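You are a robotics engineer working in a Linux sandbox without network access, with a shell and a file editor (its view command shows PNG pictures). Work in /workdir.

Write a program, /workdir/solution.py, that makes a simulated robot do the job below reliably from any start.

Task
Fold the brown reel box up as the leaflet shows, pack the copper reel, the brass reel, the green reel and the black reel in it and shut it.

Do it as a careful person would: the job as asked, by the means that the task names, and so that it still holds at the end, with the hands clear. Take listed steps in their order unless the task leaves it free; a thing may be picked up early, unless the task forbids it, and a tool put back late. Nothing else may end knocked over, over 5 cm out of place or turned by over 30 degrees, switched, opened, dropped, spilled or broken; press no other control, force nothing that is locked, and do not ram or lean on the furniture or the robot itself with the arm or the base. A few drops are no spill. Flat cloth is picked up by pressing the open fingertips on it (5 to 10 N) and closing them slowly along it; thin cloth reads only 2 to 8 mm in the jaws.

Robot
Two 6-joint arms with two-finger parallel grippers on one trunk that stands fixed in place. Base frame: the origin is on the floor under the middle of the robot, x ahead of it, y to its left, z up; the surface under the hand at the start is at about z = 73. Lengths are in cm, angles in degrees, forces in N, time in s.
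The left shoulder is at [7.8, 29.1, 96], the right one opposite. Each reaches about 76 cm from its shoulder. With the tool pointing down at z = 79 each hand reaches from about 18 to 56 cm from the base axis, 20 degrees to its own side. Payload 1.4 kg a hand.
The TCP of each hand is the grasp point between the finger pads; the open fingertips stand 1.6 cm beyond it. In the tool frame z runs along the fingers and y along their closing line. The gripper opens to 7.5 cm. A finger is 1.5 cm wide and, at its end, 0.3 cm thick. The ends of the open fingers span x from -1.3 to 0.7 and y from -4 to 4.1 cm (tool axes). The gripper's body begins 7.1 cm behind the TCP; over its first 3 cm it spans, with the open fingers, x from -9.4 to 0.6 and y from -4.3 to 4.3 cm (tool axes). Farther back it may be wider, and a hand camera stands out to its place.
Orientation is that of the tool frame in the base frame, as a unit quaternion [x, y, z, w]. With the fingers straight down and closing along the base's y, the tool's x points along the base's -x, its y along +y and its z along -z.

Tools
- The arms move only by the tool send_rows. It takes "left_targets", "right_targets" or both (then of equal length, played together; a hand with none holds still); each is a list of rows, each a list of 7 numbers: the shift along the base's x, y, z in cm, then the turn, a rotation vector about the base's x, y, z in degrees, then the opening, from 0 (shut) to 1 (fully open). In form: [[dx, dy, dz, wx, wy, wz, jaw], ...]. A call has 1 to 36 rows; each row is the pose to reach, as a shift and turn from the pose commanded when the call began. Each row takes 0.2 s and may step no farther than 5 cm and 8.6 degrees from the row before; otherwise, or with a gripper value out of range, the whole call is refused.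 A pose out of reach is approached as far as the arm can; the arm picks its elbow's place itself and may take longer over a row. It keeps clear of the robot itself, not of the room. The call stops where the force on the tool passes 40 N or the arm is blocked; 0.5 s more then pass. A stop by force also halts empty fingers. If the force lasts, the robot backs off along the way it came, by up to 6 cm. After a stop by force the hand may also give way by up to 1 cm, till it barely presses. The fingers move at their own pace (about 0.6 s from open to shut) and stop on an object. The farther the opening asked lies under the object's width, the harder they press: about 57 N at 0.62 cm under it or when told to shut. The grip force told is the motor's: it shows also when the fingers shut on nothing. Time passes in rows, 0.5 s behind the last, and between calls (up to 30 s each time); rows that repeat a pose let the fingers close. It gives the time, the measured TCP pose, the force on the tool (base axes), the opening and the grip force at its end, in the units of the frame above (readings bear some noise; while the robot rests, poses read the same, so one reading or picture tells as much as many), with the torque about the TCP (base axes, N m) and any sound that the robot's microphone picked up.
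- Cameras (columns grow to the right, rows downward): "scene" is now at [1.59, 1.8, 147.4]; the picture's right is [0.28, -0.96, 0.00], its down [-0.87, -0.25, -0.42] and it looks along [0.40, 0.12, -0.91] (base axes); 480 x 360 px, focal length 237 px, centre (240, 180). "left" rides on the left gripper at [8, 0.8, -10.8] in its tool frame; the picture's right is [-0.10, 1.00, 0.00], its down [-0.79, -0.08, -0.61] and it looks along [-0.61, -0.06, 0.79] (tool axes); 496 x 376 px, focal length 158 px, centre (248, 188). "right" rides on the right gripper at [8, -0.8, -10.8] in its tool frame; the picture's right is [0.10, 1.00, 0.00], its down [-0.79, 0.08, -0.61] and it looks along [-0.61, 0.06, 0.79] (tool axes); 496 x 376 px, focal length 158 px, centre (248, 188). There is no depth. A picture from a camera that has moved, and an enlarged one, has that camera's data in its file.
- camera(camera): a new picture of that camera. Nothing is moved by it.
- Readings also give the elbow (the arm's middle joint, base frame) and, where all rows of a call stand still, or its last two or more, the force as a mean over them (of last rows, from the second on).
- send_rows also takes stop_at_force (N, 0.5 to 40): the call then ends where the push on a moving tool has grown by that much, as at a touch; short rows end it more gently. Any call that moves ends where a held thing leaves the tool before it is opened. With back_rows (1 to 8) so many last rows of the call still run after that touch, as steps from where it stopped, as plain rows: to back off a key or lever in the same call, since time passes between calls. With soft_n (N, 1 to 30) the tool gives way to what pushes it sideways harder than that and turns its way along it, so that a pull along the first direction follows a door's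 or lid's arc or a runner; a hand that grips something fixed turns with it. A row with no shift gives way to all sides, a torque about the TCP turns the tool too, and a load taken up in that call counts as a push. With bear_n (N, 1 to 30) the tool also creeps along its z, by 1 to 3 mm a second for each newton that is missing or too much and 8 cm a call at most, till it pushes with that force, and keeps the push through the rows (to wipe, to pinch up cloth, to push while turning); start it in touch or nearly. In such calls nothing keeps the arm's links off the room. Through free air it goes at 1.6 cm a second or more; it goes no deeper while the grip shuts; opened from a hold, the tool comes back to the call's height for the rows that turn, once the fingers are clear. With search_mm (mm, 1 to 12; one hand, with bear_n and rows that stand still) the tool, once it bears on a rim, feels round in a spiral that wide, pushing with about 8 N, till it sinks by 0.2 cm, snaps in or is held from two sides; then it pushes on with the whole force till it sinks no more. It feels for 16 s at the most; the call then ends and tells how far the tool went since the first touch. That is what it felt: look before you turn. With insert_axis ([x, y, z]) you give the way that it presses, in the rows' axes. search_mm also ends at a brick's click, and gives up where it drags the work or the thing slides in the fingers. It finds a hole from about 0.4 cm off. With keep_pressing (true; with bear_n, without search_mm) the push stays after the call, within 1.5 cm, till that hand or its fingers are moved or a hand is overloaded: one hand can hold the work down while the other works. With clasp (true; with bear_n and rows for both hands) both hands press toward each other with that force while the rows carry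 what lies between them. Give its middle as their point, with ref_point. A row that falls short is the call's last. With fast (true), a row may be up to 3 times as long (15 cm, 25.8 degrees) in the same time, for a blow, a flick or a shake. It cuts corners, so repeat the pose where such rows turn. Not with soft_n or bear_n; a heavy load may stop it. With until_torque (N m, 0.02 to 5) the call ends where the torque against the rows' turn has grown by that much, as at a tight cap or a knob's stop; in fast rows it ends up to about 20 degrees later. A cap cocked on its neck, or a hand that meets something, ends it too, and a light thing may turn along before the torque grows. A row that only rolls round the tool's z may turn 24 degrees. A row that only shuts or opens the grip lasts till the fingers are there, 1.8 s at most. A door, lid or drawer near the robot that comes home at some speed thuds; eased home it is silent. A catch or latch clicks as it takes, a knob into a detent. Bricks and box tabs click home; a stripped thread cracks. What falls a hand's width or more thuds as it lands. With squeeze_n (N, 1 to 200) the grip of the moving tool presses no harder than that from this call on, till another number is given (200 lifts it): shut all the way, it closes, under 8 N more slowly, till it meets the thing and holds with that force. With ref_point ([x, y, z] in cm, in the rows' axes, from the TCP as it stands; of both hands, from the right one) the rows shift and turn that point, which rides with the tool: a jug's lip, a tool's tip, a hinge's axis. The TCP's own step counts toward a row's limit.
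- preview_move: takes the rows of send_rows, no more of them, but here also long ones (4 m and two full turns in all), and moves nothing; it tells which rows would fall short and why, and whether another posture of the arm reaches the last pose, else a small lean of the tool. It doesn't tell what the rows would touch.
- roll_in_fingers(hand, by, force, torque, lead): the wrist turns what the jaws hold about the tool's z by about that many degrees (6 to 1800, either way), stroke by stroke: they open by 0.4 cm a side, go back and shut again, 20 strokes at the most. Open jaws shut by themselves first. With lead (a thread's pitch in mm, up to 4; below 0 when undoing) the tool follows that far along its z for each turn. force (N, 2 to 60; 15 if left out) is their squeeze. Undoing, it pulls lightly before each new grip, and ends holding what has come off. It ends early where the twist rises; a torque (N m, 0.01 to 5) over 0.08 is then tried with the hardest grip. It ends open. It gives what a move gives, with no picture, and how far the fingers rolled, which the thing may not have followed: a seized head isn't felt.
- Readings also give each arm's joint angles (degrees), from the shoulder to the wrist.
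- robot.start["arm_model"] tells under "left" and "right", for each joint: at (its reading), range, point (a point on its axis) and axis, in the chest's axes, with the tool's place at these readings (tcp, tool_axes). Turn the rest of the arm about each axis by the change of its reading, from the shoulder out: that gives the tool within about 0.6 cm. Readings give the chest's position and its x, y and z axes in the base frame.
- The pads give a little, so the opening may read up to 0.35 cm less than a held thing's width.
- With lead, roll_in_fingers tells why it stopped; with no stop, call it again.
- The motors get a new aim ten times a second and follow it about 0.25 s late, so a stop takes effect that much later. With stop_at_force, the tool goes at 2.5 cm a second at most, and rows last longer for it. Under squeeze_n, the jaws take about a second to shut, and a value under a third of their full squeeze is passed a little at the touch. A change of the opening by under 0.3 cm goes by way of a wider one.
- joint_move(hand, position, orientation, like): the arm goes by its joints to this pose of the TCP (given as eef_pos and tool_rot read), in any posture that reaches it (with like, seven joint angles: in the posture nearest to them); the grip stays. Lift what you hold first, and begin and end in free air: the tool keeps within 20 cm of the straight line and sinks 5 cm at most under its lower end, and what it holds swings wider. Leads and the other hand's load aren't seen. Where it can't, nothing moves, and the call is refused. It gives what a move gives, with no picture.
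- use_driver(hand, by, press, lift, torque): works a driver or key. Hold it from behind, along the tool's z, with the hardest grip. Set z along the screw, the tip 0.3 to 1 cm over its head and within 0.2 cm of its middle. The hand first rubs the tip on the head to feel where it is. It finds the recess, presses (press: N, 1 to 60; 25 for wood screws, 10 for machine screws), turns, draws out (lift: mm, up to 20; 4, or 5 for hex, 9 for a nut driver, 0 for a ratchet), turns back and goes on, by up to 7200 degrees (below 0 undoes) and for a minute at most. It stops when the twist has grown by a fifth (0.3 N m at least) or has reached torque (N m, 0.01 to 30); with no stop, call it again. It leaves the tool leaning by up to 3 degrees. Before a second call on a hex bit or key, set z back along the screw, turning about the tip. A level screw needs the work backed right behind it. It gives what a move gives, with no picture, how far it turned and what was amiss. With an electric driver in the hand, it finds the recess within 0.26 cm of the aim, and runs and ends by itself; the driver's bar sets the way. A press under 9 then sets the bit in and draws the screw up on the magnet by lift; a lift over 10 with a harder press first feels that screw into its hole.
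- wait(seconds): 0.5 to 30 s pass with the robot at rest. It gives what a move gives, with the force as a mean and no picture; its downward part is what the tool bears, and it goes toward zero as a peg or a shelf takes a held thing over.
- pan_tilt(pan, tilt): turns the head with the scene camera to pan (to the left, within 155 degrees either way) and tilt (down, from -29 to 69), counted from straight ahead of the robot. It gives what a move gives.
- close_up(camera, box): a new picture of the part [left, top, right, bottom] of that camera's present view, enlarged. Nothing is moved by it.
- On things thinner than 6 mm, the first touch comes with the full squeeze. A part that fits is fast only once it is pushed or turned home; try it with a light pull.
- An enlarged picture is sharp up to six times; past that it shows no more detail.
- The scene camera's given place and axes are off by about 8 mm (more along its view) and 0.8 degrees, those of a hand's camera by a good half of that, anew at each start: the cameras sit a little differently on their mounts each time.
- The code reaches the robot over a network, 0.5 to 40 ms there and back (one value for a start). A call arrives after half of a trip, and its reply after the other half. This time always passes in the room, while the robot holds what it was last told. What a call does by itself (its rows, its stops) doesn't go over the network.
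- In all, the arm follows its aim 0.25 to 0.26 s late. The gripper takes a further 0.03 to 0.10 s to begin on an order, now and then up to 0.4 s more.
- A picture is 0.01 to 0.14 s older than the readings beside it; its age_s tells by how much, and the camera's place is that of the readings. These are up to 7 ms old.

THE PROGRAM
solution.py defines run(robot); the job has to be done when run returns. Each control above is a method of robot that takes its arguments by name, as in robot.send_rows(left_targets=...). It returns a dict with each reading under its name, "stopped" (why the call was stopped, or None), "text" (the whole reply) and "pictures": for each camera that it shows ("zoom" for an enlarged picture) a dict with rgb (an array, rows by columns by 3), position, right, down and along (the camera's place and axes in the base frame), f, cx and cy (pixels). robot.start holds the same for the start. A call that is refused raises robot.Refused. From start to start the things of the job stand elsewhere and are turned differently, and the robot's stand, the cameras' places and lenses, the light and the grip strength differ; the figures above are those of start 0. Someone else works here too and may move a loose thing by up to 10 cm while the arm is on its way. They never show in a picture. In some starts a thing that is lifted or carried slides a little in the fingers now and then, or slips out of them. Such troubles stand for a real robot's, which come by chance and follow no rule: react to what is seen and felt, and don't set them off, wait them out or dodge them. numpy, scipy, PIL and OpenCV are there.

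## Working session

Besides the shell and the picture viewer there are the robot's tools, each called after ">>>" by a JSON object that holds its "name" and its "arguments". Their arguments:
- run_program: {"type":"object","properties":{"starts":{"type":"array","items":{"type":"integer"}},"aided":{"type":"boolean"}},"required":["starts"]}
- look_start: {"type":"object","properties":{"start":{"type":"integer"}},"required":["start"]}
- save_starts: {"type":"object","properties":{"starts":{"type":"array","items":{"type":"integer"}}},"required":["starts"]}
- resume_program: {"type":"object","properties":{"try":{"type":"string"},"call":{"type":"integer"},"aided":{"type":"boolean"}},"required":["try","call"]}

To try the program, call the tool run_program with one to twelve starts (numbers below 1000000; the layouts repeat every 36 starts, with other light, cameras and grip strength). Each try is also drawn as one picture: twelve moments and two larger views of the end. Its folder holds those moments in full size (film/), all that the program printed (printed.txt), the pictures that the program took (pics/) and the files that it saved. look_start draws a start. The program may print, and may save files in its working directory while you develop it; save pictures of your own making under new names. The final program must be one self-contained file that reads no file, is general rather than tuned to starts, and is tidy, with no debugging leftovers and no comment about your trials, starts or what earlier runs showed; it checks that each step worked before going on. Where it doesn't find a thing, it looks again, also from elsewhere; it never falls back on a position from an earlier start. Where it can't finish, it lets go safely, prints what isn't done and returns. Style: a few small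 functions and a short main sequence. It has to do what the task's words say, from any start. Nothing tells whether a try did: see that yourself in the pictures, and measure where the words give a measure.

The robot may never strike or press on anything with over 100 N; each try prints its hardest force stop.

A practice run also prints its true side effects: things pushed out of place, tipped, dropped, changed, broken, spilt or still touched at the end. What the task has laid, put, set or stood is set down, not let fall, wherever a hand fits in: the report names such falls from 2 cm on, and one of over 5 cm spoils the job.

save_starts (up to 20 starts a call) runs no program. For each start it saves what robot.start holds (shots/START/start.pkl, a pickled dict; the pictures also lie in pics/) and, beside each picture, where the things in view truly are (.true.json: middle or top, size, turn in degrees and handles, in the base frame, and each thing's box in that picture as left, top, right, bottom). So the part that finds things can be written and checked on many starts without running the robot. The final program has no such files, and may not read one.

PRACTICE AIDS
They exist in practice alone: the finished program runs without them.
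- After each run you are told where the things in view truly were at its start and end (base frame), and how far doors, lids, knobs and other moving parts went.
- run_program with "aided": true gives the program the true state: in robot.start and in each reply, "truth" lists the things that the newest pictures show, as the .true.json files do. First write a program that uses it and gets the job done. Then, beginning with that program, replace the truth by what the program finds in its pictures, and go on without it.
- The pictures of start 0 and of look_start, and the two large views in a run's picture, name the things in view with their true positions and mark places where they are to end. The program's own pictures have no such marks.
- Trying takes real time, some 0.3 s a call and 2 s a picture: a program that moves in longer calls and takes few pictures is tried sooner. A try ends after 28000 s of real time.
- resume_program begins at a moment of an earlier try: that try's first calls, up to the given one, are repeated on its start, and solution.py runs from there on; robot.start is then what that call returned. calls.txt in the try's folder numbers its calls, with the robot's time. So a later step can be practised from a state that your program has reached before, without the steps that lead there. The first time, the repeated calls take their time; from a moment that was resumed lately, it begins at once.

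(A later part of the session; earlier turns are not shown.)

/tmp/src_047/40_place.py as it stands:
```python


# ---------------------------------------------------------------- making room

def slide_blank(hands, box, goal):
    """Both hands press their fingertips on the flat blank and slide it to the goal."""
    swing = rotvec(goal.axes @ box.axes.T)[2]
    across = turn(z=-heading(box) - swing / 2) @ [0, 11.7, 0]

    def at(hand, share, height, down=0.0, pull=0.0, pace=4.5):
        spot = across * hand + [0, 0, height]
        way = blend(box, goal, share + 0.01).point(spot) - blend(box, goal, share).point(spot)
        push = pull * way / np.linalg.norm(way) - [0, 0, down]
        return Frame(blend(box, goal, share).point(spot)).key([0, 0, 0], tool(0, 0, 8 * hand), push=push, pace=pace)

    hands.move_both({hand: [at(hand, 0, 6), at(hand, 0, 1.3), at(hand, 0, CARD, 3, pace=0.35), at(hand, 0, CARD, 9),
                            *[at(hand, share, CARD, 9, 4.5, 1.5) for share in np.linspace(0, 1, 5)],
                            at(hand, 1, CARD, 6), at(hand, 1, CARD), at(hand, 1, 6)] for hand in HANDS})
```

```bash
cd /workdir && cat src/20_blank.py src/30_eyes.py
```

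```text
# ---------------------------------------------------------------- the blank

CARD, DOUBLE_WALL = 0.3, 0.9
SIDE, EAR, WALL = 9.15, 6.32, 5.1
FRONT, TOP, INNER, FRONT_EDGE = -6.67, -11.78, -12.45, -17.3
BACK, LID, FLAP, FLAP_EDGE, WING = 6.64, 11.76, 24.05, 28.45, 8.7
MIDDLE = Frame([(FRONT_EDGE + FLAP_EDGE) / 2, 0, 0])


def strip(near, far, half, far_half=None):
    return [(near, -half), (near, half), (far, far_half or half), (far, -(far_half or half))]


def make_panels():
    """Each panel's parent, a point on its crease, the crease's axis and its outline in the flat blank."""
    panels = {"floor": (None, (BACK, 0), (0, 1), strip(FRONT, BACK, SIDE)),
              "front": ("floor", (FRONT, 0), (0, 1), strip(FRONT, TOP, 9.2)),
              "top": ("front", (TOP, 0), (0, 1), strip(TOP, INNER, 8.8)),
              "inner": ("top", (INNER, 0), (0, 1), strip(INNER, FRONT_EDGE, 8.8, 8.5)),
              "back": ("floor", (BACK, 0), (0, -1), strip(BACK, LID, SIDE)),
              "lid": ("back", (LID, 0), (0, -1), strip(LID, FLAP, WING)),
              "flap": ("lid", (FLAP, 0), (0, -1), strip(FLAP, FLAP_EDGE, 8.2, 7))}
    side = np.array([(-EAR, SIDE), (EAR, SIDE), (EAR, SIDE + WALL), (-EAR, SIDE + WALL)])
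    ear = np.array([(EAR, 9.5), (EAR, 14), (10.3, 14), (12.25, 12.97), (12.25, 9.5)])
    wing = np.array([(23.5, WING), (12.45, WING), (12.65, 9.6), (13.15, 10.3), (13.95, 11.05), (15.5, 12.1),
                     (17.3, 12.97), (21.8, 12.97)])
    for hand in HANDS:
        panels["side", hand] = ("floor", (0, SIDE * hand), (hand, 0), side * [1, hand])
        panels["wing", hand] = ("lid", (LID, WING * hand), (hand, 0), wing * [1, hand])
        for end in (-1, 1):
            panels["ear", hand, end] = (("side", hand), (EAR * end, 0), (0, -end), ear * [end, hand])
    return panels


PANELS = make_panels()


def panel_frame(box, name, folds):
    """The frame that carries the flat blank's coordinates along with a panel."""
    parent, pivot, axis, _ = PANELS[name]
    base = panel_frame(box, parent, folds) if parent else box
    return base.hinged(np.r_[pivot, CARD / 2], turn(*np.multiply(axis, folds.get(name, 0))))


def box_solids(box, folds):
    return [panel_frame(box, name, folds).point([(*corner, z) for corner in outline for z in (0, CARD)])
            for name, (*_, outline) in PANELS.items()]


# ---------------------------------------------------------------- seeing

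TINTS = {"copper": (0.36, 0.35), "brass": (0.13, 0.7), "green": (-0.5, 0.43), "black": (-0.02, 0.04)}  # log red/green, green/blue
REEL_RADIUS, REEL_HEIGHT = 2.4, 2.0
RING = np.array([(cos(angle), sin(angle)) for angle in range(0, 360, 20)])


def grid(xs, ys, step):
    return np.stack(np.meshgrid(np.arange(*xs, step), np.arange(*ys, step), indexing="ij"), -1)


def improve(misses, numbers, spread, widths):
    """One step toward the numbers, each near 0 by about its spread, that make misses(numbers) small.

    Misses beyond the widths count for little. Gives the numbers, their covariance and the misses left.
    """
    now, step = misses(numbers), np.zeros(len(spread))
    slopes = np.array([misses(numbers + nudge) - now for nudge in np.eye(len(spread)) / 20]).T * 20
    for width in widths:
        weighted = slopes.T / (1 + ((now + slopes @ step) / width) ** 2)
        covariance = np.linalg.inv(weighted @ slopes + np.diag(np.power(spread, -2.0)))
        step = -covariance @ (weighted @ now + numbers / np.square(spread))
    return numbers + step, covariance, misses(numbers + step)


def given_camera(picture):
    return Frame(picture["position"], turn(*rotvec(np.array([picture[axis] for axis in ("right", "down", "along")]).T)))


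class View:
    """A picture, read as if it were thrown on the table from its camera's place."""

    def __init__(self, picture, camera, solids=()):
        self.camera, self.focal, self.centre = camera, picture["f"], np.array([picture["cx"], picture["cy"]])
        self.rgb = cv2.GaussianBlur(np.asarray(picture["rgb"], np.float32), (0, 0), 0.6)
        self.hiding = [self.project(solid) for solid in solids]

    def project(self, points):
        local = self.camera.local(points)
        return self.centre + self.focal * local[..., :2] / np.maximum(local[..., 2:], 0.1)

    def shadow(self, points):
        rays = points - self.camera.origin
        return self.camera.origin[:2] + rays[:, :2] * (TABLE - self.camera.origin[2]) / rays[:, 2:]

    def pixels(self, spots, height=0.0):
        return self.project(np.insert(spots, 2, TABLE + height, axis=-1))

    def colours(self, spots, height=0.0):
        """The colours at spots on a level, NaN outside of the picture."""
        where = np.moveaxis(self.pixels(spots, height)[..., ::-1] - 0.5, -1, 0)
        return np.stack([map_coordinates(self.rgb[..., n], where, order=1, cval=np.nan) for n in range(3)], -1)

    def warmth(self, spots):
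        """High on card, low on the table and on the robot."""
        red, _, blue = np.moveaxis(self.colours(spots), -1, 0)
        return (red - blue) / (red + blue + 20)

    def shows(self, spots):
        inside = np.isfinite(self.warmth(spots))
        return inside & (distance(self.hiding, self.pixels(spots)) > 4)

    def rim(self, solids):
        """The visible outline of the solids: its points as mixtures of their corners, and its normals."""
        shadows = [self.shadow(solid) for solid in solids]
        corners, first, mix, normals = np.vstack(shadows), 0, [], []
        for shadow in shadows:
            hull = ConvexHull(shadow)
            for (a, b), edge in zip(hull.simplices + first, hull.equations):
                count = int(np.linalg.norm(corners[a] - corners[b]) / 0.5)
                rows = np.zeros((count, len(corners)))
                rows[:, a] = (np.arange(count) + 0.5) / max(count, 1)
                rows[:, b] = 1 - rows[:, a]
                mix.append(rows)
                normals += [edge[:2]] * count
            first += len(shadow)
        mix, normals = np.vstack(mix), np.array(normals)
        spots = mix @ corners
        free = (distance(shadows, spots + 0.1 * normals) > 0.05) & (distance(shadows, spots + 0.6 * normals) > 0.1)
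        free &= self.shows(spots)
        return mix[free], normals[free]

    def edges(self, spots, steps, reach):
        """After how many steps outward from each spot the card ends, and whether it does."""
        offsets = np.arange(-reach - 1.5, reach + 1.6, 0.5)
        warmth = self.warmth(spots[:, None] + steps[:, None] * offsets[:, None])
        drop, offsets = np.nan_to_num(warmth[:, :-6] - warmth[:, 6:]), offsets[3:-3]
        best, most = drop.argmax(1)[:, None], drop.max(1, keepdims=True)
        weights = np.maximum(drop - most / 2, 0) * (abs(np.arange(len(offsets)) - best) < 6) + 1e-9
        return weights @ offsets / weights.sum(1), most[:, 0] > max(0.025, 0.3 * np.percentile(np.append(most, 0), 75))

    def fit(self, solids, spread, reach):
        """The numbers with which solids(numbers) fills the card's outline, their covariance and the share that matches."""
        def misses(numbers):
            return ((mix @ self.shadow(np.vstack(solids(numbers))) - spots) * normals * scale).sum(1)[found] - ends[found]

        numbers = np.zeros(len(spread))
        for reach in np.geomspace(reach, 3, 7).round():
            mix, normals = self.rim(solids(numbers))
            spots = mix @ self.shadow(np.vstack(solids(numbers)))
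            scale = np.linalg.norm(self.pixels(spots + 0.1 * normals) - self.pixels(spots), axis=1)[:, None] * 10
            ends, found = self.edges(spots, normals / scale, reach)
            numbers, covariance, left = improve(lambda numbers: misses(numbers) * 3 / reach, numbers, spread, [3, 1.5, 1, 0.7, 0.7])
        return numbers, covariance, np.sum(abs(left) < 1.5) / max(len(found), 60)

    def search(self, box, folds, angles):
        """Roughly where on the table the box's shape is to be seen."""
        spots, patch = grid((10, 85), (-50, 50), 0.5), grid((-32, 32.1), (-32, 32.1), 0.5)
        warmth = self.warmth(spots)
        card = np.where(self.shows(spots), np.clip((warmth - np.nanpercentile(warmth, 20)) / 0.08 - 1, -1, 1), 0)
        best = []
        for angle in heading(box) + np.array(angles):
            turned = on_table(*box.origin[:2], angle)
            off = distance([self.shadow(solid) for solid in box_solids(turned, folds)], patch + box.origin[:2])
            inside, around = off < 0, (off > 0) & (off < 3)
            score = cv2.filter2D(card, -1, inside / inside.sum() - around / around.sum(), borderType=cv2.BORDER_CONSTANT)
            best.append((score.max(), *spots.reshape(-1, 2)[score.argmax()], angle))
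        return on_table(*max(best)[1:])

    def reels(self, area):
        """The round tops of a reel's size within the bounds of some points: how sure, which reel by its tint, and where."""
        spots = grid(*np.c_[area.min(0) - 3, area.max(0) + 3][:2], 0.2)
        shade = np.log(self.colours(spots, REEL_HEIGHT) + 10)
        inner, outer = ([np.roll(shade, -np.round(way * radius / 0.2).astype(int), (0, 1)) for way in RING] for radius in (2.0, 2.8))
        contrast = np.nan_to_num([np.linalg.norm(a - b, axis=-1) for a, b in zip(inner, outer)])
        roundness = cv2.GaussianBlur(np.sort(contrast, axis=0)[1:5].mean(0), (0, 0), 1)
        for peak in map(tuple, np.argwhere((roundness > 0.07) & (roundness == cv2.dilate(roundness, np.ones((27, 27)))))):
            top = np.array([layer[peak] for layer in inner])
            off, name = min((np.linalg.norm(np.diff(np.median(top, axis=0)) + tint), name) for name, tint in TINTS.items())
            merit = roundness[peak] / (np.linalg.norm(top.std(0)) + 0.05) * np.exp(-(off / 0.35) ** 2)
            if merit > (1 if name == "black" else 0.3) and self.shows(spots[peak][None])[0]:
                yield merit, name, spots[peak]

    def bare(self, spots, sample):
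        """How far the table is bare round each spot of a grid; the sample marks spots that show its colour."""
        shade = np.log(self.colours(spots) + 10)
        shade -= np.nanmedian(shade[sample], axis=0)
        plain = (np.ptp(shade, axis=-1) < 0.12) & (abs(shade.mean(-1)) < 0.35) & self.shows(spots)
        return cv2.distanceTransform(cv2.medianBlur(np.pad(plain, 2).astype(np.uint8), 3), cv2.DIST_L2, 5)[2:-2, 2:-2] * np.ptp(spots[:2, 0, 0])


SURVEY = np.array(block((16, 76), (-50, 44), [TABLE]))


class Eyes:
    """Knows where the cameras truly are, where the box stands and how far its panels are folded."""

    def __init__(self, hands):
        self.hands, self.robot = hands, hands.robot
        self.mounts = {camera: Frame([0, 0, 0]) for camera in ("scene", *HANDS)}
        self.box, self.folds = on_table(40, 0), dict.fromkeys(PANELS, 0)
        self.table, self.reels = None, {}
        self.robot.pan_tilt(pan=0, tilt=65)
        picture = self.robot.camera(camera="scene")["pictures"]["scene"]
        self.whole = View(picture, given_camera(picture))

    def place(self, camera, picture):
        """Where the scene camera or that of a hand truly was for a picture."""
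        given = given_camera(picture) @ self.mounts[camera]
        if camera == "scene":
            return given
        arm = self.hands.arms[camera]
        q = arm.joints(picture["reading"])
        return arm.true_pose(q) @ arm.forward(q)[0].inverse() @ given

    def take(self, camera, points=SURVEY):
        """A picture of a hand's camera, or that part of the scene which holds the points."""
        if camera != "scene":
            return {**self.robot.camera(camera=HANDS[camera])["pictures"][HANDS[camera]], "reading": self.hands.reading}
        pixels = self.whole.pixels(self.whole.shadow(points))
        middle, size = (pixels.min(0) + pixels.max(0)) / 2, 2 * self.whole.centre
        half = size * min(((np.ptp(pixels, axis=0) + 20) / size).max(), 1) / 2
        middle = np.clip(middle, half, size - half)
        reply = self.robot.close_up(camera=camera, box=np.r_[middle - half, middle + half].round().astype(int).tolist())
        return {**reply["pictures"]["zoom"], "reading": self.hands.reading}

    def view(self, camera, picture):
        arms = [arm for hand, arm in self.hands.arms.items() if camera in ("scene", hand)]
        solids = [solid for arm in arms for solid in arm.solids(picture["reading"])]
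        return View(picture, self.place(camera, picture), [PLATE, *solids] if camera == "scene" else solids[:4])

    def look(self, camera="scene", points=SURVEY):
        return self.view(camera, self.take(camera, points))

    def survey(self):
        """Looks over the whole table, with the arms out of the way, and notes where the reels lie."""
        self.hands.withdraw(50)
        self.table = self.look()
        self.reels = {name: spot for _, name, spot in sorted(self.table.reels(SURVEY))}

    def match(self, view, box, guess):
        """The share of the outline that matches, the box and its folds, starting from a place and guessed folds."""
        def state(numbers):
            folds = {name: angle + more for (name, angle), more in zip(loose.items(), numbers[3:])}
            return on_table(*box.origin[:2] + numbers[:2], heading(box) + numbers[2]), {**self.folds, **folds}

        springy = ("back", "flap", ("side", LEFT), ("side", RIGHT))
        loose = {**{name: self.folds[name] for name in springy if self.folds[name] % 90}, **guess}
        numbers, _, share = view.fit(lambda numbers: box_solids(*state(numbers)), [1.5, 1.5, 5] + [8] * len(loose), 24)
        return share, *state(numbers)

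    def locate(self, *guesses):
        """Finds the box anew. Each guess tells which folds may have changed, and to about what."""
        guesses = guesses or [{}]
        outline = np.vstack([solid for guess in guesses for solid in box_solids(self.box, {**self.folds, **guess})])
        view = self.look("scene", np.r_[outline + [3, 3, 0], outline - [3, 3, 0]])
        matches = [self.match(view, self.box, guess) for guess in guesses]
        if max(match[0] for match in matches) < 0.7:
            view = self.look()
            matches += [self.match(view, view.search(self.box, {**self.folds, **guess}, range(-48, 49, 8)), guess) for guess in guesses]
        share, box, folds = max(matches, key=lambda match: match[0])
        require(share > 0.5, "the box is not to be seen as it should be")
        self.box, self.folds = box, folds
        return box


def sight(eyes, camera, picture):
    """Where a camera stands to the flat blank, and the weight of that sighting. None if it does not show the blank."""
    view = eyes.view(camera, picture)

    def blank(error):
        return view.camera @ Frame(view.camera.origin + error[:3], turn(*error[3:]) @ view.camera.axes).inverse() @ eyes.box

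    error, covariance, share = view.fit(lambda error: box_solids(blank(error), {}), [1.5] * 3 + [4] * 3, 30)
    play = np.diag(np.square([0.1] * 3 + [0.25] * 3)) * (camera != "scene")
    if share > 0.7:
        return camera, picture, blank(error).inverse() @ view.camera, np.linalg.inv(np.linalg.cholesky(covariance + play))


def adjust(eyes, sightings):
    """Sets the joints' offsets, the cameras' mounts and the blank's place so that all sightings agree."""
    def misses(numbers):
        for camera, mount in zip(eyes.mounts, numbers[:18].reshape(3, 6)):
            eyes.mounts[camera] = Frame(mount[:3], turn(*mount[3:]))
        for arm, errors in zip(eyes.hands.arms.values(), numbers[18:36].reshape(2, 9)):
            arm.calibrate(errors[:6], errors[6:])
        eyes.box = on_table(*guess + numbers[36:])
        rows = []
        for camera, picture, relative, weight in sightings:
            seen, believed = eyes.box @ relative, eyes.place(camera, picture)
            rows.append(weight @ np.r_[seen.origin - believed.origin, rotvec(seen.axes @ believed.axes.T)])
        return np.concatenate(rows)

    guess = np.r_[eyes.box.origin[:2], heading(eyes.box)]
    spread = np.r_[0.5, 0.5, 1.2, [0.5] * 3, [0.3, 0.3, 0.5, 0.25, 0.25, 0.25] * 2, [0.4, 0.2, 0.4, 3, 1.6, 1.8, 0.15, 0.15, 0.15] * 2, 20, 20, 40]
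    numbers = np.zeros(len(spread))
    for widths in ([1000], [30, 10], [5, 3, 2.5]):
        numbers = improve(misses, numbers, spread, widths)[0]


VIEWPOINTS = [((33, 15, 12), 5, -10, 5), ((42, 13, 10), -10, 12, 42), ((36, 16, 7), -85, -28, 8),
              ((45, 16, 6), -128, -28, 28), ((38, 18, 11), -130, 10, 12)]


def measure(hands, eyes):
    """Finds the flat blank and uses it as a gauge for the cameras and the arms."""
    eyes.survey()
    eyes.box = eyes.table.search(eyes.box, {}, range(0, 360, 8))
    pictures = [("scene", eyes.take("scene", np.vstack(box_solids(eyes.box, {}))))]
    line = on_table(0, (eyes.box @ MIDDLE).origin[1] * 0.7)
    for (x, y, z), yaw, ahead, outward in VIEWPOINTS:
        hands.move_both({hand: [line.key([x, y * hand, z], tool(yaw * hand, ahead, outward * hand), 7.5)] * 2 for hand in HANDS})
        pictures += [(hand, eyes.take(hand)) for hand in HANDS]
    for _ in range(2):
        sightings = list(filter(None, (sight(eyes, *picture) for picture in pictures)))
        require({camera for camera, *_ in sightings} == set(eyes.mounts), "a camera does not show the blank")
        adjust(eyes, sightings)
    eyes.survey()
    require(np.linalg.norm(eyes.box.origin - eyes.locate().origin) < 0.4, "the blank has moved meanwhile")
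```

```bash
cd /workdir && cat src/40_place.py; cat dev/harness.py; cat dev/all.py; cat tools/mk2.py; cat tools/sum.py; ls dev loc tools
```

```text
# ---------------------------------------------------------------- the reels

HAND_POINTS = np.vstack([(np.linspace(FINGER_SHAPE[:4], FINGER_SHAPE[4:], 8).reshape(-1, 3) + [0, 3.6, 0]) * [1, side, 1]
                         for side in (1, -1)] + HAND_PARTS)
PLACES = {"copper": (-2.3, -4.2), "brass": (2.6, 4.2), "green": (2.6, -1.9), "black": (-2.3, 1.9)}
PACKING_LEAN, HANDY = 22, 54  # the lean with which reels go into the box, and how far ahead the hands reach with it


def on_reel(spot, yaw, lean, height=0.0, gap=0.0, pace=4.5):
    """The fingers on a reel, with the hand leaning toward its camera."""
    return on_table(*spot, yaw).key([lean / 70 - 0.3, 0, 0.65 + height], tool(0, -lean), gap, pace=pace)


def grip_at(hands, hand, spot, lean, obstacles):
    """The yaw and the lean with which the hand reaches a reel at the spot and keeps clear of the obstacles, or None."""
    for yaw in sorted(-hand * np.arange(150, -46, -15), key=abs):
        key = on_reel(spot, yaw, lean)
        pose = Frame(key[TIP], tool(*key[TURN])) @ Frame([0, 0, -1.6])
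        if distance([PLATE, *obstacles], pose.point(HAND_POINTS)).min() > 0.8 and all(
                hands.arms[hand].reaches(Frame([0, 0, height]) @ pose) for height in (6, 0)):
            return yaw, lean


def obstacles_for(eyes, name):
    ring = np.vstack([np.insert(RING * REEL_RADIUS, 2, height, axis=1) for height in (0, REEL_HEIGHT)])
    return [on_table(*spot).point(ring) for other, spot in eyes.reels.items() if other != name] + [
        solid for solid in box_solids(eyes.box, eyes.folds) if solid[:, 2].max() > TABLE + 1]


def find_reel(hands, eyes, name):
    """Looks for a reel from the head, then from the hands. Gives the hand on its side."""
    eyes.survey()
    for x, y in ((32, 32), (34, 16), (50, 16), (52, 32)):
        if name not in eyes.reels:
            hands.move_both({hand: [WORLD.key([x, y * hand, 20], tool(0, 25 - x), 7.5)] for hand in HANDS})
            seen = sorted(reel for hand in HANDS for reel in eyes.look(hand).reels(SURVEY))
            eyes.reels.update({other: spot for _, other, spot in seen if other == name})
    require(name in eyes.reels, f"the {name} reel is not to be seen")
    return LEFT if eyes.reels[name][1] > (eyes.box @ MIDDLE).origin[1] else RIGHT


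def pick_reel(hands, eyes, hand, name, grip):
    """Goes over the reel, looks whether it still lies there, and takes it."""
    spot = eyes.reels[name]
    hands.move(hand, on_reel([spot[0], hand * max(spot[1] * hand, 24)], *grip, 9, 7.2), on_reel(spot, *grip, 6, 7.2))
    seen = [(np.linalg.norm(place - spot), place) for _, other, place in eyes.look(hand).reels(spot + RING * 11)
            if other == name or np.linalg.norm(place - spot) < 1.5]
    moved, place = min(seen, default=(0, spot))
    require(moved < 1.5, "the reel has been moved")
    spot = (spot + place) / 2
    hands.move(hand, on_reel(spot, *grip, 2.5, 7.2), *[on_reel(spot, *grip, 0, gap, 0.8) for gap in (7.2, 7.2, 5.5, 4.5, 0, 0)],
               on_reel(spot, *grip, 3.2, pace=1.5), squeeze_n=200)
    require(hands.holds(hand, 2 * REEL_RADIUS), "the reel is not in the jaws")


def put_reel(hands, hand, spot, grip, floor):
    """Lowers the reel till it stands, and lets go."""
    hands.move(hand, on_reel(spot, *grip, floor + 2.5, pace=2), on_reel(spot, *grip, floor - 0.2, pace=0.7))
    require(hands.holds(hand, 2 * REEL_RADIUS), "the reel has slipped")
    hands.move(hand, *[on_reel(spot, *grip, floor + height, 2 * REEL_RADIUS + 0.7, 1.5) for height in (0, 0, 0, 0, 7)])
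    hands.anchor(hand)


def set_aside(hands, eyes, name, zone, farthest):
    """Puts a reel on a bare spot nearby that lies outside of the zone and no farther ahead than given."""
    hand, spots = find_reel(hands, eyes, name), grid((20, 76), (-46, 44), 0.5)
    obstacles, off_box = obstacles_for(eyes, name), distance(box_solids(eyes.box, eyes.folds), spots)
    room = np.minimum(eyes.table.bare(spots, (off_box > 1) & (off_box < 8)), distance(zone, spots)) - REEL_RADIUS
    free = (room > 0.8) & (spots[..., 0] > 26) & (spots[..., 0] < farthest)
    cost = np.linalg.norm(spots - eyes.reels[name], axis=-1) - 8 * np.minimum(room, 2.5) + 15 * (spots[..., 0] > HANDY)
    for lean in (PACKING_LEAN, 35, 48, 0, -20):
        grip = grip_at(hands, hand, eyes.reels[name], lean, obstacles)
        for goal in spots[free][cost[free].argsort()][:600:30] if grip else ():
            release = grip_at(hands, hand, goal, lean, obstacles)
            if release:
                pick_reel(hands, eyes, hand, name, grip)
                hands.move(hand, on_reel(goal, *release, 3.2, pace=3))
                return put_reel(hands, hand, goal, release, 0)
    raise Missed(f"the {name} reel is out of reach, or there is no room for it")


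def in_box(eyes, name):
    return name in eyes.reels and distance(box_solids(eyes.box, eyes.folds)[:1], eyes.reels[name]) < -1.5


def pack_reel(hands, eyes, name):
    hand = find_reel(hands, eyes, name)
    box = eyes.locate()
    if in_box(eyes, name):
        return
    grip = grip_at(hands, hand, eyes.reels[name], PACKING_LEAN, obstacles_for(eyes, name))
    if not grip:
        set_aside(hands, eyes, name, [box.point(ELBOW_ROOM)], HANDY)
        return pack_reel(hands, eyes, name)
    pick_reel(hands, eyes, hand, name, grip)
    u, v, _ = box.local([*eyes.reels[name], TABLE])
    out, beside, place = box.point([(u, hand * max(v * hand, 17), 0), (0, 18 * hand, 0), (*PLACES[name], 0)])[:, :2]
    level = heading(box), PACKING_LEAN
    hands.move(hand, on_reel(out, *grip, 3.2, pace=3), on_reel(beside, *level, 3.5, pace=3),
               on_reel(beside + (place - beside) / 5, *level, 7, pace=2), on_reel(place, *level, 7, pace=3))
    put_reel(hands, hand, place, level, CARD)
    eyes.survey()
    require(in_box(eyes, name), "the reel is not to be seen in the box")


# ---------------------------------------------------------------- the working place

ELBOW_ROOM = block((-12, 25), (-16, 16), [0])


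def slide_way(box, goal, share):
    return blend(box @ MIDDLE, goal @ MIDDLE, share) @ MIDDLE.inverse()


def slide_box(hands, box, goal, apart):
    """Both hands press their fingertips on the card and slide it to the goal; what they trail by is made up."""
    across = turn(z=-heading(slide_way(box, goal, 0.5))) @ [0, apart, 0]

    def at(hand, share, height, down=0.0, pull=0.0, pace=4.5):
        spot, later = (slide_way(box, goal, share + more).point(across * hand + [0, 0, height]) for more in (0, 0.01))
        push = pull * (later - spot) / np.linalg.norm(later - spot) - [0, 0, down]
        return Frame(spot).key([0, 0, 0], tool(0, min(34 - spot[0], 0), (20 - apart) * hand), push=push, pace=pace)

    hands.move_both({hand: [at(hand, 0, 8), at(hand, 0, 1.3), at(hand, 0, CARD, 3, pace=0.35), at(hand, 0, CARD, 9),
                            *[at(hand, share, CARD, 9, 4.5, 1.5) for share in np.linspace(0, 1, 5)]] for hand in HANDS})
    for _ in range(2):
        trail = {hand: at(hand, 1, CARD)[:2] - hands.tip(hand)[:2] for hand in HANDS}
        hands.move_both({hand: [arm.key + np.pad(trail[hand], (0, 10))] for hand, arm in hands.arms.items()})
    hands.move_both({hand: [at(hand, 1, CARD, 6), at(hand, 1, CARD), at(hand, 1, 8)] for hand in HANDS})


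def place_box(hands, eyes, slack=0):
    """Brings the box straight before the robot, where both hands reach it; reels in its way are set aside first."""
    goal = on_table(33.5, np.clip((eyes.locate() @ MIDDLE).origin[1], -4.5, 4))
    for _ in range(12):
        box = eyes.box
        zone = [goal.point(ELBOW_ROOM)] + [solid for share in np.linspace(0.1, 1, 19)
                                           for solid in box_solids(slide_way(box, goal, share), eyes.folds)]
        in_the_way = [name for name, spot in eyes.reels.items() if distance(zone, spot) < REEL_RADIUS + 0.5 - 2 * slack]
        if in_the_way:
            set_aside(hands, eyes, in_the_way[0], zone, 70)
            eyes.survey()
        elif all(abs(np.r_[heading(box), box.origin - goal.origin]) / (1 + slack / 2) < [5, 0.7, 1.7, 1]):
            return box
        else:
            slide_box(hands, box, slide_way(box, goal, min(1, 45 / abs(heading(box)))), 5 if any(eyes.folds.values()) else 11.7)
        eyes.locate()
    raise Missed("the box does not slide into place")

# ======== development harness (not part of the final program)
import sys,pickle,re,os
np.set_printoptions(precision=2,suppress=True,linewidth=200)
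SH={'right side':'RS','left side':'LS','right front ear':'RF','left front ear':'LF','right back ear':'RB','left back ear':'LB','front wall':'FW','wall top':'WT','inner wall':'IW','back wall':'BW','lid':'LID','lid flap':'FL','right lid wing':'RW','left lid wing':'LW'}
LOG=None if 'LOCAL' in globals() else open('log.txt','w')
def log(*a):
    if not globals().get('QUIET'): print(*a,file=LOG,flush=True)
class Spy:
    def __init__(s,robot):
        s.robot=robot;s.start=robot.start;s.Refused=robot.Refused;s.T={};s.seen={};s.n=0;s.split=0;s.strict=0;s.hands=None;s.last=None;s.take(s.start)
    def take(s,r):
        for t in r.get('truth',[]): s.T[t['name']]=t
    def ang(s,k): return s.T['brown reel box '+{v:n for n,v in SH.items()}[k]]['now']
    def box(s):
        b=s.T['brown reel box'];return Frame([*b['centre'][:2],TABLE],turn(z=b['yaw']+90))
    def __getattr__(s,name):
        def call(**kw):
            f=sys._getframe(1)
            while f.f_code.co_name in('move','move_both','wait','let_go','<dictcomp>','<listcomp>'): f=f.f_back
            tag=f.f_code.co_name;T=[k for k in kw if k.endswith('_targets')]
            if not(s.split and name=='send_rows'): return s.one(name,kw,tag,True)
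            n=len(kw[T[0]])
            for a in range(0,n,s.split):
                part={k:[[*np.subtract(r[:3],b[:3]).tolist(),*rotvec(turn(*r[3:6])@turn(*b[3:6]).T).tolist(),r[6]] for b in[kw[k][a-1] if a else [0]*6] for r in kw[k][a:a+s.split]] for k in T}
                r=s.one(name,{**kw,**part},f'{tag}.{a+s.split}',a+s.split>=n)
                if r['stopped']: break
            return r
        return call
    def one(s,name,kw,tag,end):
        try: r=getattr(s.robot,name)(**kw)
        except s.Refused as e: log('   REFUSED',name,tag,e);raise
        s.n+=1;s.take(r)
        if name not in('send_rows','wait'): return r
        t=f"#{s.n} {tag}{'(w)'*(name=='wait')} t={r['time_s']:.0f}"
        if 'brown reel box' in s.T:
            b=s.T['brown reel box'];now=np.r_[b['centre'],b['yaw']+90,b['tilt']]-[0,0,73.1,0,0]
            if s.last is None or (abs(now-s.last)>[.25,.25,.25,1.5,1.5]).any(): s.last=now;t+=' box(%.1f,%.1f,%.1f;%.0f/%.0f)'%tuple(now)
        for k,v in SH.items():
            a=s.T.get('brown reel box '+k,{}).get('now',0)
            if abs(a-s.seen.get(v,0))>1.4: s.seen[v]=a;t+=f' {v}={a:.0f}'
        for h,n in HANDS.items():
            if n+'_targets' in kw and s.hands:
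                A=s.hands.arms[h];w=r[n+'_gripper_width'];e=A.true_pose(A.joints(r)).point([-.15,A.key[FINGER]*w/2,1.6])-A.key[TIP]
                t+=f" |{n[0]}"+(' e%.1f,%.1f,%.1f'%tuple(e) if end and abs(e).max()>.35 else '')+f" F{np.linalg.norm(r[n+'_force']):.0f} w{w:.2f}"+(f"/{r[n+'_finger_force']:.0f}" if 1<r[n+'_finger_force'] and w>.1 else '')
        t+=''.join(' >>'+l.replace('approached as far as the arm can','').replace('(the readings are from after the stop); the commanded pose is now the measured one','')[:150] for l in r['text'].split('\n') if not l.startswith(('left_','right_','chest','head','time_s','stops so far','left joints allow','right joints allow')))
        if BAD: t+=' !!'+max(BAD)[1];BAD.clear()
        log(t.replace('-0.0','0').replace('0.','.').replace('-.','-.') if 0 else t,s.robot.note(f'{s.n} {tag}') if 'LOCAL' in globals() else '')
        if s.strict and r['stopped']: raise Missed('stop')
        return r
    def stage(s,name,*state):
        h=s.hands;h.robot=None;rd=h.reading;h.reading=None
        dump=lambda o:('@',type(o).__name__,dump(vars(o))) if type(o).__name__ in CLASSES else {k:dump(v) for k,v in o.items()} if isinstance(o,dict) else [dump(v) for v in o] if isinstance(o,list) else o
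        if 'LOCAL' not in globals():
            with open('data.pkl','ab') as f: pickle.dump(dict(name=name,n=s.n,state=pickle.dumps((s.n,dump([h,*state]))).hex()),f)
        h.robot=s;h.reading=rd;log(f'== {name} (call {s.n})',' '.join(f'{k}={s.ang(k):.0f}' for k in s.seen))
    def load(s):
        def undo(o):
            if isinstance(o,tuple) and len(o)==3 and isinstance(o[0],str) and o[0]=='@': x=object.__new__(globals()[o[1]]);vars(x).update(undo(o[2]));return x
            return {k:undo(v) for k,v in o.items()} if isinstance(o,dict) else [undo(v) for v in o] if isinstance(o,list) else o
        s.n,st=pickle.loads(bytes.fromhex(STATE));st=undo(st);s.hands=st[0];s.hands.robot=s;s.hands.reading=s.start;return st
CLASSES=('Hands','Arm','Frame','Eyes','Box')
BAD=[];_aim=Arm.aim
def aim(s,key):
    r=_aim(s,key);p=s.forward(s.q)[0];d=np.linalg.norm(p.point([-.15,key[FINGER]*key[GAP]/2,1.6])+s.shift-key[TIP])
    a=np.linalg.norm(rotvec(p.axes@tool(*key[TURN]).T))
    if d>.3 or a>2: BAD.append((a,f'ik {s.name[0]} {np.degrees(s.q).round().astype(int).tolist()} {a:.0f}/{d:.1f}'))
    return r
Arm.aim=aim
OFFS0={-1:np.radians([.11,.07,-.79,.38,2.38,2.38]),1:np.radians([-.88,-.05,-.86,1.11,-.38,-1.])}
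def zoom(spy,P,w=45):
    p=spy.camera(camera='scene')['pictures']['scene'] if not hasattr(zoom,'p') else zoom.p;zoom.p=p
    d=P-p['position'];c=np.array([p['cx'],p['cy']])+p['f']*np.array([d@p['right'],d@p['down']])/(d@p['along']);w=w*p['f']/np.linalg.norm(d);h=w*.75
    return spy.close_up(camera='scene',box=[int(c[0]-w/2),int(c[1]-h/2),int(c[0]+w/2),int(c[1]+h/2)])['pictures']['zoom']

PN={'front':'FW','back':'BW','lid':'LID','flap':'FL',**{(n,h):c+k for n,k in(('side','S'),('wing','W')) for h,c in((1,'L'),(-1,'R'))}}
_locate,_match,_survey=Eyes.locate,Eyes.match,Eyes.survey;SHARES=[]
def match(s,view,*a): r=_match(s,view,*a);SHARES.append(r[0]);match.view=view;return r
def locate(s,*G):
    SHARES.clear();before=dict(box=(s.box.origin,s.box.axes),folds=dict(s.folds),G=G);tag=sys._getframe(1).f_code.co_name
    try: return _locate(s,*G)
    finally:
        spy=s.robot;b=spy.box();A=lambda k:spy.T.get('brown reel box '+{v:n for n,v in SH.items()}[k],{}).get('now',np.nan)
        log(f'   see {tag}',np.array(SHARES),'err %.1f,%.1f,%.1f'%(*(s.box.origin-b.origin)[:2],heading(s.box)-heading(b)),*[f'{k}={s.folds[n]:.0f}/{A(k):.0f}' for n,k in PN.items() if s.folds[n]!=before['folds'][n]],*[f"tip={s.folds['floor']:.0f}"]*bool(s.folds['floor']))
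        if 'LOCAL' not in globals():
            v=match.view
            with open('looks.pkl','ab') as f: pickle.dump(dict(before,tag=tag,n=spy.n,T=dict(spy.T),view={**vars(v),'rgb':v.rgb.round().astype('u1'),'camera':(v.camera.origin,v.camera.axes)}),f)
def survey(s):
    _survey(s);T=s.robot.T;log('   reels',*[n[:2]+('(%.1f,%.1f,%.1f)'%tuple(np.subtract(T[n+' reel']['centre'],[0,0,74])) if n+' reel' in T else '')+(':%.1f'%np.linalg.norm(s.reels[n]-T[n+' reel']['centre'][:2]) if n in s.reels and n+' reel' in T else ':?') for n in TINTS])
Eyes.locate,Eyes.match,Eyes.survey=locate,match,survey
def steps(robot,first=0,last=99,tries=5,resume=False,prepare=None):
    spy=Spy(robot)
    if resume: H,E=spy.load();E.hands,E.robot=H,spy;p=spy.camera(camera='scene')['pictures']['scene'];E.whole=View(p,given_camera(p))
    else: H=spy.hands=Hands(spy);E=Eyes(H)
    if prepare: prepare(spy,H,E)
    steps.spy=spy;steps.misses=[]
    for i,(what,step) in list(enumerate(STEPS))[first:last]:
        for t in range(tries):
            try: step(H,E);break
            except Missed as e: log('!!! MISSED',what,e);steps.misses.append(f'{i}:{str(e)[:28]}');H.retreat()
        else: return False
        keep=E.hands,E.robot,E.whole,E.table;E.hands=E.robot=E.whole=E.table=None;spy.stage(str(i+1),E);E.hands,E.robot,E.whole,E.table=keep
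    return True
def run(robot): print(steps(robot,tries=2),steps.misses)
# usage: mk2.py eN [run stage]  -> solution.py = src/* + harness + dev/eN.py (state of that stage embedded)
import sys,glob,pickle
def source(): return ''.join(open(f).read() for f in sorted(glob.glob('/workdir/src/*.py')))
def load(run):
    f=open(glob.glob(f'/workdir/runs/{run if "_" in run else "%03d_*"%int(run)}')[0]+'/data.pkl','rb');D=[]
    while True:
        try: D.append(pickle.load(f))
        except EOFError: return D
if __name__=='__main__':
    st=''
    if len(sys.argv)>2: d=[d for d in load(sys.argv[2]) if d['name']==sys.argv[3]][-1];st=d['state'];print('resume at call',d['n'])
    open('/workdir/solution.py','w').write(source()+(open('/workdir/dev/harness.py').read()+open('/workdir/dev/lid.py').read()+f'STATE={st!r}\n'+open(f'/workdir/dev/{sys.argv[1]}.py').read() if len(sys.argv)>1 else ''))
# usage: sum.py run [ctx] : compact view of the logs of a run's starts
import sys,glob,re
ctx=int(sys.argv[2]) if len(sys.argv)>2 else 4
for d in sorted(glob.glob('/workdir/runs/%03d_*'%int(sys.argv[1]))):
    L=open(d+'/log.txt').read().split('\n');print('=====',d[14:],[l.split()[2] for l in L if l.startswith('#')][-1]);show=set()
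    for i,l in enumerate(L):
        if 'MISSED' in l: show|=set(range(i-ctx,i+1))
        if re.search('REFUSED|>>(?!heard: click)',l) or re.match('== (5|16) ',l): show.add(i)
        m=re.search(r'see (\S+) \[(.*)\] err (\S+)',l)
        if m and (max(map(float,m[2].split()))<.75 or 'tip=' not in l and max(abs(float(v))/k for v,k in zip(m[3].split(','),(.5,.5,1.6)))>1): show.add(i)
    for i in sorted(show): print(L[i][:190])
dev:
all.py
e1.py
harness.py
lid.py

loc:
design.py
f1.py
f2.py
full.py
g1.py
m1.py
m2.py
m3.py
one.py
q.py
r0.py
r1.py
r2.py
reach.py
s1.py
t1.py
t2.py
t3.py
t4.py
try.py
u1.py
u2.py
u3.py
v0.py
v1.py
v2.py
v3.py
v4.py
v5.py
v6.py
v7.py
v8.py
v9.py

tools:
cal.py
cal2.py
ed.py
fitk.py
forces.py
geom.py
last.sh
mk.py
mk2.py
mont.py
overview.py
rect.py
sum.py
top.py
```

```bash
cd /workdir && sed -n '/^def start_side/,/^def roll_ear/p' /tmp/src_048/50_fold.py; cat tools/ed.py; cat loc/full.py; for d in runs/050_*; do echo == $d; grep -n "start_side\|MISSED\|see fold_side\|^==" $d/log.txt | cut -c1-150; done | head -120
```

```text
def start_side(hands, box, hand):
    """Lifts a side off the table: one fingertip stands on the floor, the other pad takes the edge up."""
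    def standing(height, lean, gap, force, pace=1):
        return box.key([-1, 11.3 * hand, height], tool(0, 0, lean * hand), gap, 0, (0, 0, -force), pace)

    def rocking(lean, gap, force):
        return box.key([-1, 8.35 * hand, CARD], tool(0, 0, lean * hand), gap, -hand, (0, 0, -force), 1)

    hands.move_both({-hand: [hands.eased(-hand), parked(-hand)], hand: [
        standing(8, 3, 7.4, 0, 4.5), standing(1.2, 3, 7.4, 0, 4.5), standing(0.15, 3.5, 7.4, 3, 0.35),
        standing(0.15, 3.5, 7.4, 18), standing(0.15, 3.5, 6.9, 18), standing(0.15, 3.2, 6.4, 19),
        standing(0.15, 2.6, 6, 20), standing(0.15, 2, 5.6, 20), standing(0.15, 2, 5.6, 20)]}, squeeze_n=15)
    hands.move(hand, rocking(-3, 5.2, 20), rocking(-12, 4.8, 20), rocking(-24, 4.3, 19))
    hands.move(hand, rocking(-14, 4.3, 2))
    hands.move(hand, rocking(-12, 7, 0), standing(4, 0, 7.4, 0, 3), squeeze_n=200)
    hands.anchor(hand)


def raise_side(hands, box, hand):
    """Slips the shut fingers under the lifted side and folds it well past upright."""
    def at(out, height, inward=0.0, up=0.0, pace=1.2):
        return box.key([-1, (SIDE + out) * hand, height], tool(0, -5, 12 * hand), push=(0, -inward * hand, up), pace=pace)

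    def arc(angle, force, radius=3.9):
        return at(radius * cos(angle) + 0.5 * sin(angle), 0.15 + radius * sin(angle), force * sin(angle), force * cos(angle))

    hands.move_both({hand: [at(6.5, 4, pace=4), at(6.5, 1.2, pace=4), at(6.5, 0.25)], -hand: pin_floor(box, -hand)})
    hands.move(hand, at(5.2, 0.25, 3), at(4.9, 0.6, 7), at(4.2, 1.8, 6, 2), arc(60, 4), arc(90, 4), arc(115, 4),
               arc(140, 5), arc(150, 10, 4.3))
    hands.wait(5)
    hands.move(hand, arc(140, 3), arc(100, 0), at(3, 5, pace=3))


def fold_side(hands, eyes, hand):
    side, box = ("side", hand), place_box(hands, eyes)
    if eyes.folds[side] < 20:
        start_side(hands, box, hand)
        box = eyes.locate({side: 8})
    raise_side(hands, box, hand)
    hands.withdraw()
    eyes.locate(*[{side: angle, ("ear", hand, -1): -angle / 8, ("ear", hand, 1): -angle / 8} for angle in (82, 50, 5)])
    require(eyes.folds[side] > 76, "the side does not stand")


def roll_ear(hands, box, hand, end):
def ed(f,*pairs):
    f='/workdir/'+f;s=open(f).read()
    for a,b in zip(pairs[::2],pairs[1::2]):
        assert a in s,('missing',a);s=s.replace(a,b)
    open(f,'w').write(s)
def fn(f,name,text):
    """replace (or append) a top-level def/class"""
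    import re
    f='/workdir/'+f;s=open(f).read();m=re.search(r'^(def|class) %s\b.*?(?=^\S|\Z)'%name,s,re.S|re.M);text=text.strip('\n')+'\n' if text else ''
    s=s[:m.start()]+text+('\n\n' if m.end()<len(s) and text else '')+s[m.end():] if m else s.rstrip('\n')+'\n\n\n'+text
    open(f,'w').write(s)
def method(f,name,text):
    """replace a method"""
    import re
    f='/workdir/'+f;s=open(f).read();m=re.search(r'^    def %s\b.*?\n(?=\n+ {0,4}\S|\Z)'%name,s,re.S|re.M);assert m,name
    open(f,'w').write(s[:m.start()]+text.strip('\n')+'\n'+s[m.end():])
# usage: full.py start [first last] [regex] -> /tmp/full.log ; full.py a:b -> summary over layouts
import sys;sys.path.insert(0,'/workdir');from mc import *
import time
REST=[{},{},dict(LS=83),dict(RS=83),dict(LF=76,LB=89),dict(RF=76,RB=89),dict(FW=90,WT=90,IW=90,BW=15),{},dict(BW=16,LID=6,FL=50),dict(LW=92),dict(RW=92),dict(BW=41,LID=9)]
def trial(g,start,first=0,last=99,seed=None,more={},box=None,reels={},tries=int(os.environ.get('TRIES',3))):
    seed=start if seed is None else seed;rest={k:v for r in REST[:first+1] for k,v in r.items()};rest.update(more);r=np.random.default_rng(seed)
    if first>1 and not box: box=(33.5 if first<8 else 31 if first<11 else 36,r.choice([-6,5,0]),r.normal(0,1));reels={**dict(copper=(30,-30),green=(42,-30),brass=(30,26),black=(42,26)),**{n:(box[0]+u,box[1]+v) for n,(u,v) in list(g['PLACES'].items())[:max(0,first-11)]},**reels}
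    S=trial.S=Cam(start,seed,1,rest,box,reels)
    def prepare(spy,H,E):
        spy.split=int(os.environ.get('SPLIT',0))
        if first:
            E.box=spy.box();E.mounts['scene']=g['given_camera'](p:=S.camera('scene')['pictures']['scene']).inverse()@g['Frame'](p['position']+[.4,-.3,-.8],g['turn'](.3,-.4,.5)@g['given_camera'](p).axes)
            N={**g['PN'],'top':'WT','inner':'IW',**{('ear',h,e):a+b for h,a in((1,'L'),(-1,'R')) for e,b in((1,'B'),(-1,'F'))}};E.folds.update({n:rest[k] for n,k in N.items() if k in rest});E.survey()
    ok=g['steps'](S,first,last,tries,prepare=prepare);return f"{start}:{'ok' if ok else 'FAIL'}{g['steps'].misses or ''}t{S.d.time:.0f}"
class Part:
    def __init__(s,*a,**k): s.a,s.k=a,k
    def __call__(s,g,start): return trial(g,start%36,*s.a,seed=start,**s.k)
if __name__=='__main__':
    a=sys.argv[1:];rng=[int(x) for x in a[1:3]]
    if ':' in a[0]:
        from mc import _one
        with mp.Pool(2) as p:
            for r in p.imap(_one,[(Part(*rng),eval(a[3]) if len(a)>3 else (),s) for s in range(*map(int,a[0].split(':')))]): print(r,end=' | ',flush=True)
    else:
        g=program();f=open('/tmp/full.log','w');g['log']=lambda *t:print(*t,file=f,flush=True);t=time.time();print(trial(g,int(a[0])%36,*rng,seed=int(a[0])),time.time()-t)
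        if len(a)>3: trial.S.sheet(a[3],**eval('dict(%s)'%(a+[''])[4]))
== runs/050_start12
11:== 1 (call 23) 
73:#96 start_side t=137 |l F21 w7.42 |r F1 w7.50 
74:#97 start_side t=140 box(33.8,4.6,0.0;2/0) |l F21 w6.15/16 
75:#98 start_side t=142 LS=4 |l e-0.1,-1.0,-0.4 F17 w3.44 
76:#99 start_side t=144 box(33.7,5.4,0.0;1/0) |l e-0.0,-0.6,-0.2 F3 w1.53 
77:#100 start_side t=145 box(33.8,4.4,0.1;3/0) |l F3 w7.23 
78:!!! MISSED the edge has slipped off the finger
84:#107 start_side t=156 |l F21 w7.48 |r F1 w7.50 
85:#108 start_side t=158 box(33.8,4.8,0.0;2/0) |l F23 w6.21/16 
86:#109 start_side t=160 LS=35 |l e-0.4,0.1,0.0 F19 w5.41/7 
87:#110 start_side t=162 LS=11 |l F2 w3.08 
88:#111 start_side t=163 box(34.3,3.1,0.1;5/0) |l F4 w7.36 
95:#119 start_side t=174 |l F0 w7.49 |r e-0.3,-0.5,-0.2 F21 w7.34 
96:#120 start_side t=176 box(33.7,3.2,0.0;2/0) |r F21 w6.14/16 
97:#121 start_side t=180 RS=10 |r e-0.3,0.4,-0.6 F18 w3.29 
98:#122 start_side t=182 box(33.7,2.6,0.1;2/0) |r e-0.1,0.1,-0.4 F1 w0.00 
99:#123 start_side t=183 box(33.7,3.8,0.1;1/0) |r F4 w7.18 
100:!!! MISSED the edge has slipped off the finger
106:#130 start_side t=194 |l F0 w7.49 |r F20 w7.41 
107:#131 start_side t=196 box(33.7,3.4,0.0;1/0) |r e-0.4,-0.0,-0.2 F21 w6.13/16 
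108:#132 start_side t=199 box(33.8,3.8,0.0;1/0) RS=37 |r e-0.4,-0.3,-0.2 F16 w4.76/5 
109:#133 start_side t=200 RS=30 |r e-0.3,-0.6,0.3 F7 w3.93/9 
110:#134 start_side t=202 box(33.8,4.1,0.1;1/0) RS=16 |r F1 w7.39 
111:== 2 (call 135) LS=7 RS=16
== runs/050_start20
11:== 1 (call 23) 
43:#60 start_side t=86 |l F22 w7.36 |r F1 w7.51 
44:#61 start_side t=88 box(33.6,-4.1,0.0;-1/0) |l F22 w6.10/16 
45:#62 start_side t=90 LS=31 |l F23 w5.46/6 
46:#63 start_side t=91 box(33.6,-4.4,0.0;-1/0) LS=9 |l F3 w4.11 
47:#64 start_side t=93 box(33.7,-5.2,0.0;1/0) |l F2 w7.41 
49:#67 start_side t=98 |l F1 w7.41 |r e-0.4,-0.1,-0.3 F17 w7.48 
50:#68 start_side t=100 box(33.7,-5.6,0.0;1/0) |r e-0.5,-0.0,-0.4 F18 w6.02/16 
51:#69 start_side t=102 box(33.8,-5.3,0.0;1/0) RS=8 |r e-0.2,-0.2,-0.4 F16 w4.69 
52:#70 start_side t=104 box(33.7,-5.6,0.0;1/0) |r F1 w1.53 
53:#71 start_side t=105 box(34.0,-4.7,0.1;0/0) |r F3 w7.24 
54:== 2 (call 72) LS=9 RS=7
== runs/050_start29
11:== 1 (call 23) 
38:#55 start_side t=77 |l F21 w7.33 |r F2 w7.51 
39:#56 start_side t=79 box(33.4,-5.4,0.0;1/0) |l e-0.4,-0.0,-0.1 F21 w6.16/15 
40:#57 start_side t=82 LS=2 |l e-0.1,-1.0,-0.5 F19 w3.13 
41:#58 start_side t=83 box(33.4,-4.6,0.0;0/0) |l e0.0,-0.7,-0.2 F7 w1.25 
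42:#59 start_side t=84 box(33.4,-5.4,0.1;1/0) |l F3 w7.42 
43:!!! MISSED the edge has slipped off the finger
49:#66 start_side t=95 |l e-0.4,0.1,-0.1 F21 w7.41 |r F1 w7.51 
50:#67 start_side t=97 box(33.4,-4.9,0.0;0/0) |l e-0.5,0.1,-0.1 F21 w6.11/17 
51:#68 start_side t=99 LS=32 |l F21 w5.29/5 
52:#69 start_side t=101 box(33.5,-5.3,0.1;1/0) LS=8 |l e-0.3,0.4,0.1 F2 w3.25 
53:#70 start_side t=103 box(33.3,-6.1,0.1;0/0) |l F2 w7.46 
55:#73 start_side t=108 |l F1 w7.46 |r e-0.4,-0.1,-0.1 F21 w7.48 
56:#74 start_side t=110 box(33.3,-6.6,0.0;0/0) |r e-0.5,0.0,-0.1 F21 w6.21/16 
57:#75 start_side t=112 RS=32 |r e-0.4,-0.2,-0.0 F16 w5.42/6 
58:#76 start_side t=113 RS=10 |r e-0.4,-0.3,-0.0 F3 w3.94 
59:#77 start_side t=115 box(33.4,-5.9,0.1;-1/0) |r F2 w7.41 
60:== 2 (call 78) LS=8 RS=10
== runs/050_start33
11:== 1 (call 23) 
33:#48 start_side t=66 |l e-0.3,0.4,-0.1 F20 w7.40 |r F1 w7.47 
34:#49 start_side t=68 box(34.0,4.5,0.0;-2/0) |l e-0.4,0.1,-0.1 F20 w6.11/18 
35:#50 start_side t=70 box(34.0,4.2,0.0;-2/0) LS=5 |l e-0.2,-0.2,-0.4 F19 w4.01 
36:#51 start_side t=71 box(34.0,4.6,0.1;-3/0) |l F2 w1.43 
37:#52 start_side t=73 box(34.1,2.5,0.0;-2/0) |l F1 w7.21 
38:!!! MISSED the edge has slipped off the finger
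54:#71 start_side t=104 |l e-0.5,0.1,-0.1 F20 w7.45 |r F1 w7.50 
55:#72 start_side t=106 box(34.1,2.9,0.0;-2/0) |l e-0.6,0.1,-0.1 F21 w6.01/18 
56:#73 start_side t=108 box(34.2,2.6,0.0;-2/0) LS=32 |l e-0.4,0.4,-0.2 F21 w4.71/18 
57:#74 start_side t=110 box(34.3,2.1,0.0;-1/0) LS=23 |l e-0.4,0.7,0.5 F7 w3.09/13 
58:#75 start_side t=111 LS=11 |l F1 w7.47 
65:#83 start_side t=123 |l F2 w7.46 |r e-0.2,-0.4,-0.2 F20 w7.36 
66:#84 start_side t=125 box(33.6,1.2,0.0;0/0) |r F21 w5.94/19 
67:#85 start_side t=127 RS=3 |r e-0.1,0.1,-0.5 F16 w3.32 
68:#86 start_side t=128 |r e-0.1,0.2,-0.4 F4 w0.00 
69:#87 start_side t=130 box(33.9,3.3,0.1;-2/0) |r F2 w7.22 
70:!!! MISSED the edge has slipped off the finger
76:#94 start_side t=140 |l F1 w7.46 |r F20 w7.46 
77:#95 start_side t=142 box(33.9,3.0,0.0;-2/0) |r e-0.4,-0.2,-0.2 F19 w5.94/18 
78:#96 start_side t=144 RS=29 |r e-0.2,-0.5,-0.2 F18 w4.72/18 
79:#97 start_side t=146 box(34.0,3.5,0.0;-2/0) RS=9 |r e-0.3,-0.5,0.2 F2 w2.73 >>stopped in row 3 (right hand): the held thing left the tool; the comm
80:!!! MISSED stopped in row 3 (right hand): the held thing left the tool; the commanded pose is now the measured one
86:#105 start_side t=158 |l F2 w7.46 |r e-0.5,-0.2,-0.2 F19 w7.46 
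87:#106 start_side t=160 box(34.0,3.0,0.0;-2/0) RS=10 |r e-0.6,-0.4,-0.2 F18 w5.45/12 
88:#107 start_side t=162 RS=38 |r e-0.4,-0.5,-0.2 F20 w4.66/20 
89:#108 start_side t=164 box(34.1,3.7,0.1;-2/0) RS=32 |r e-0.3,-0.5,0.6 F3 w3.42/5 
90:#109 start_side t=165 box(34.2,4.0,0.0;-2/0) RS=14 |r F2 w7.40 
91:== 2 (call 110) LS=7 RS=14
```

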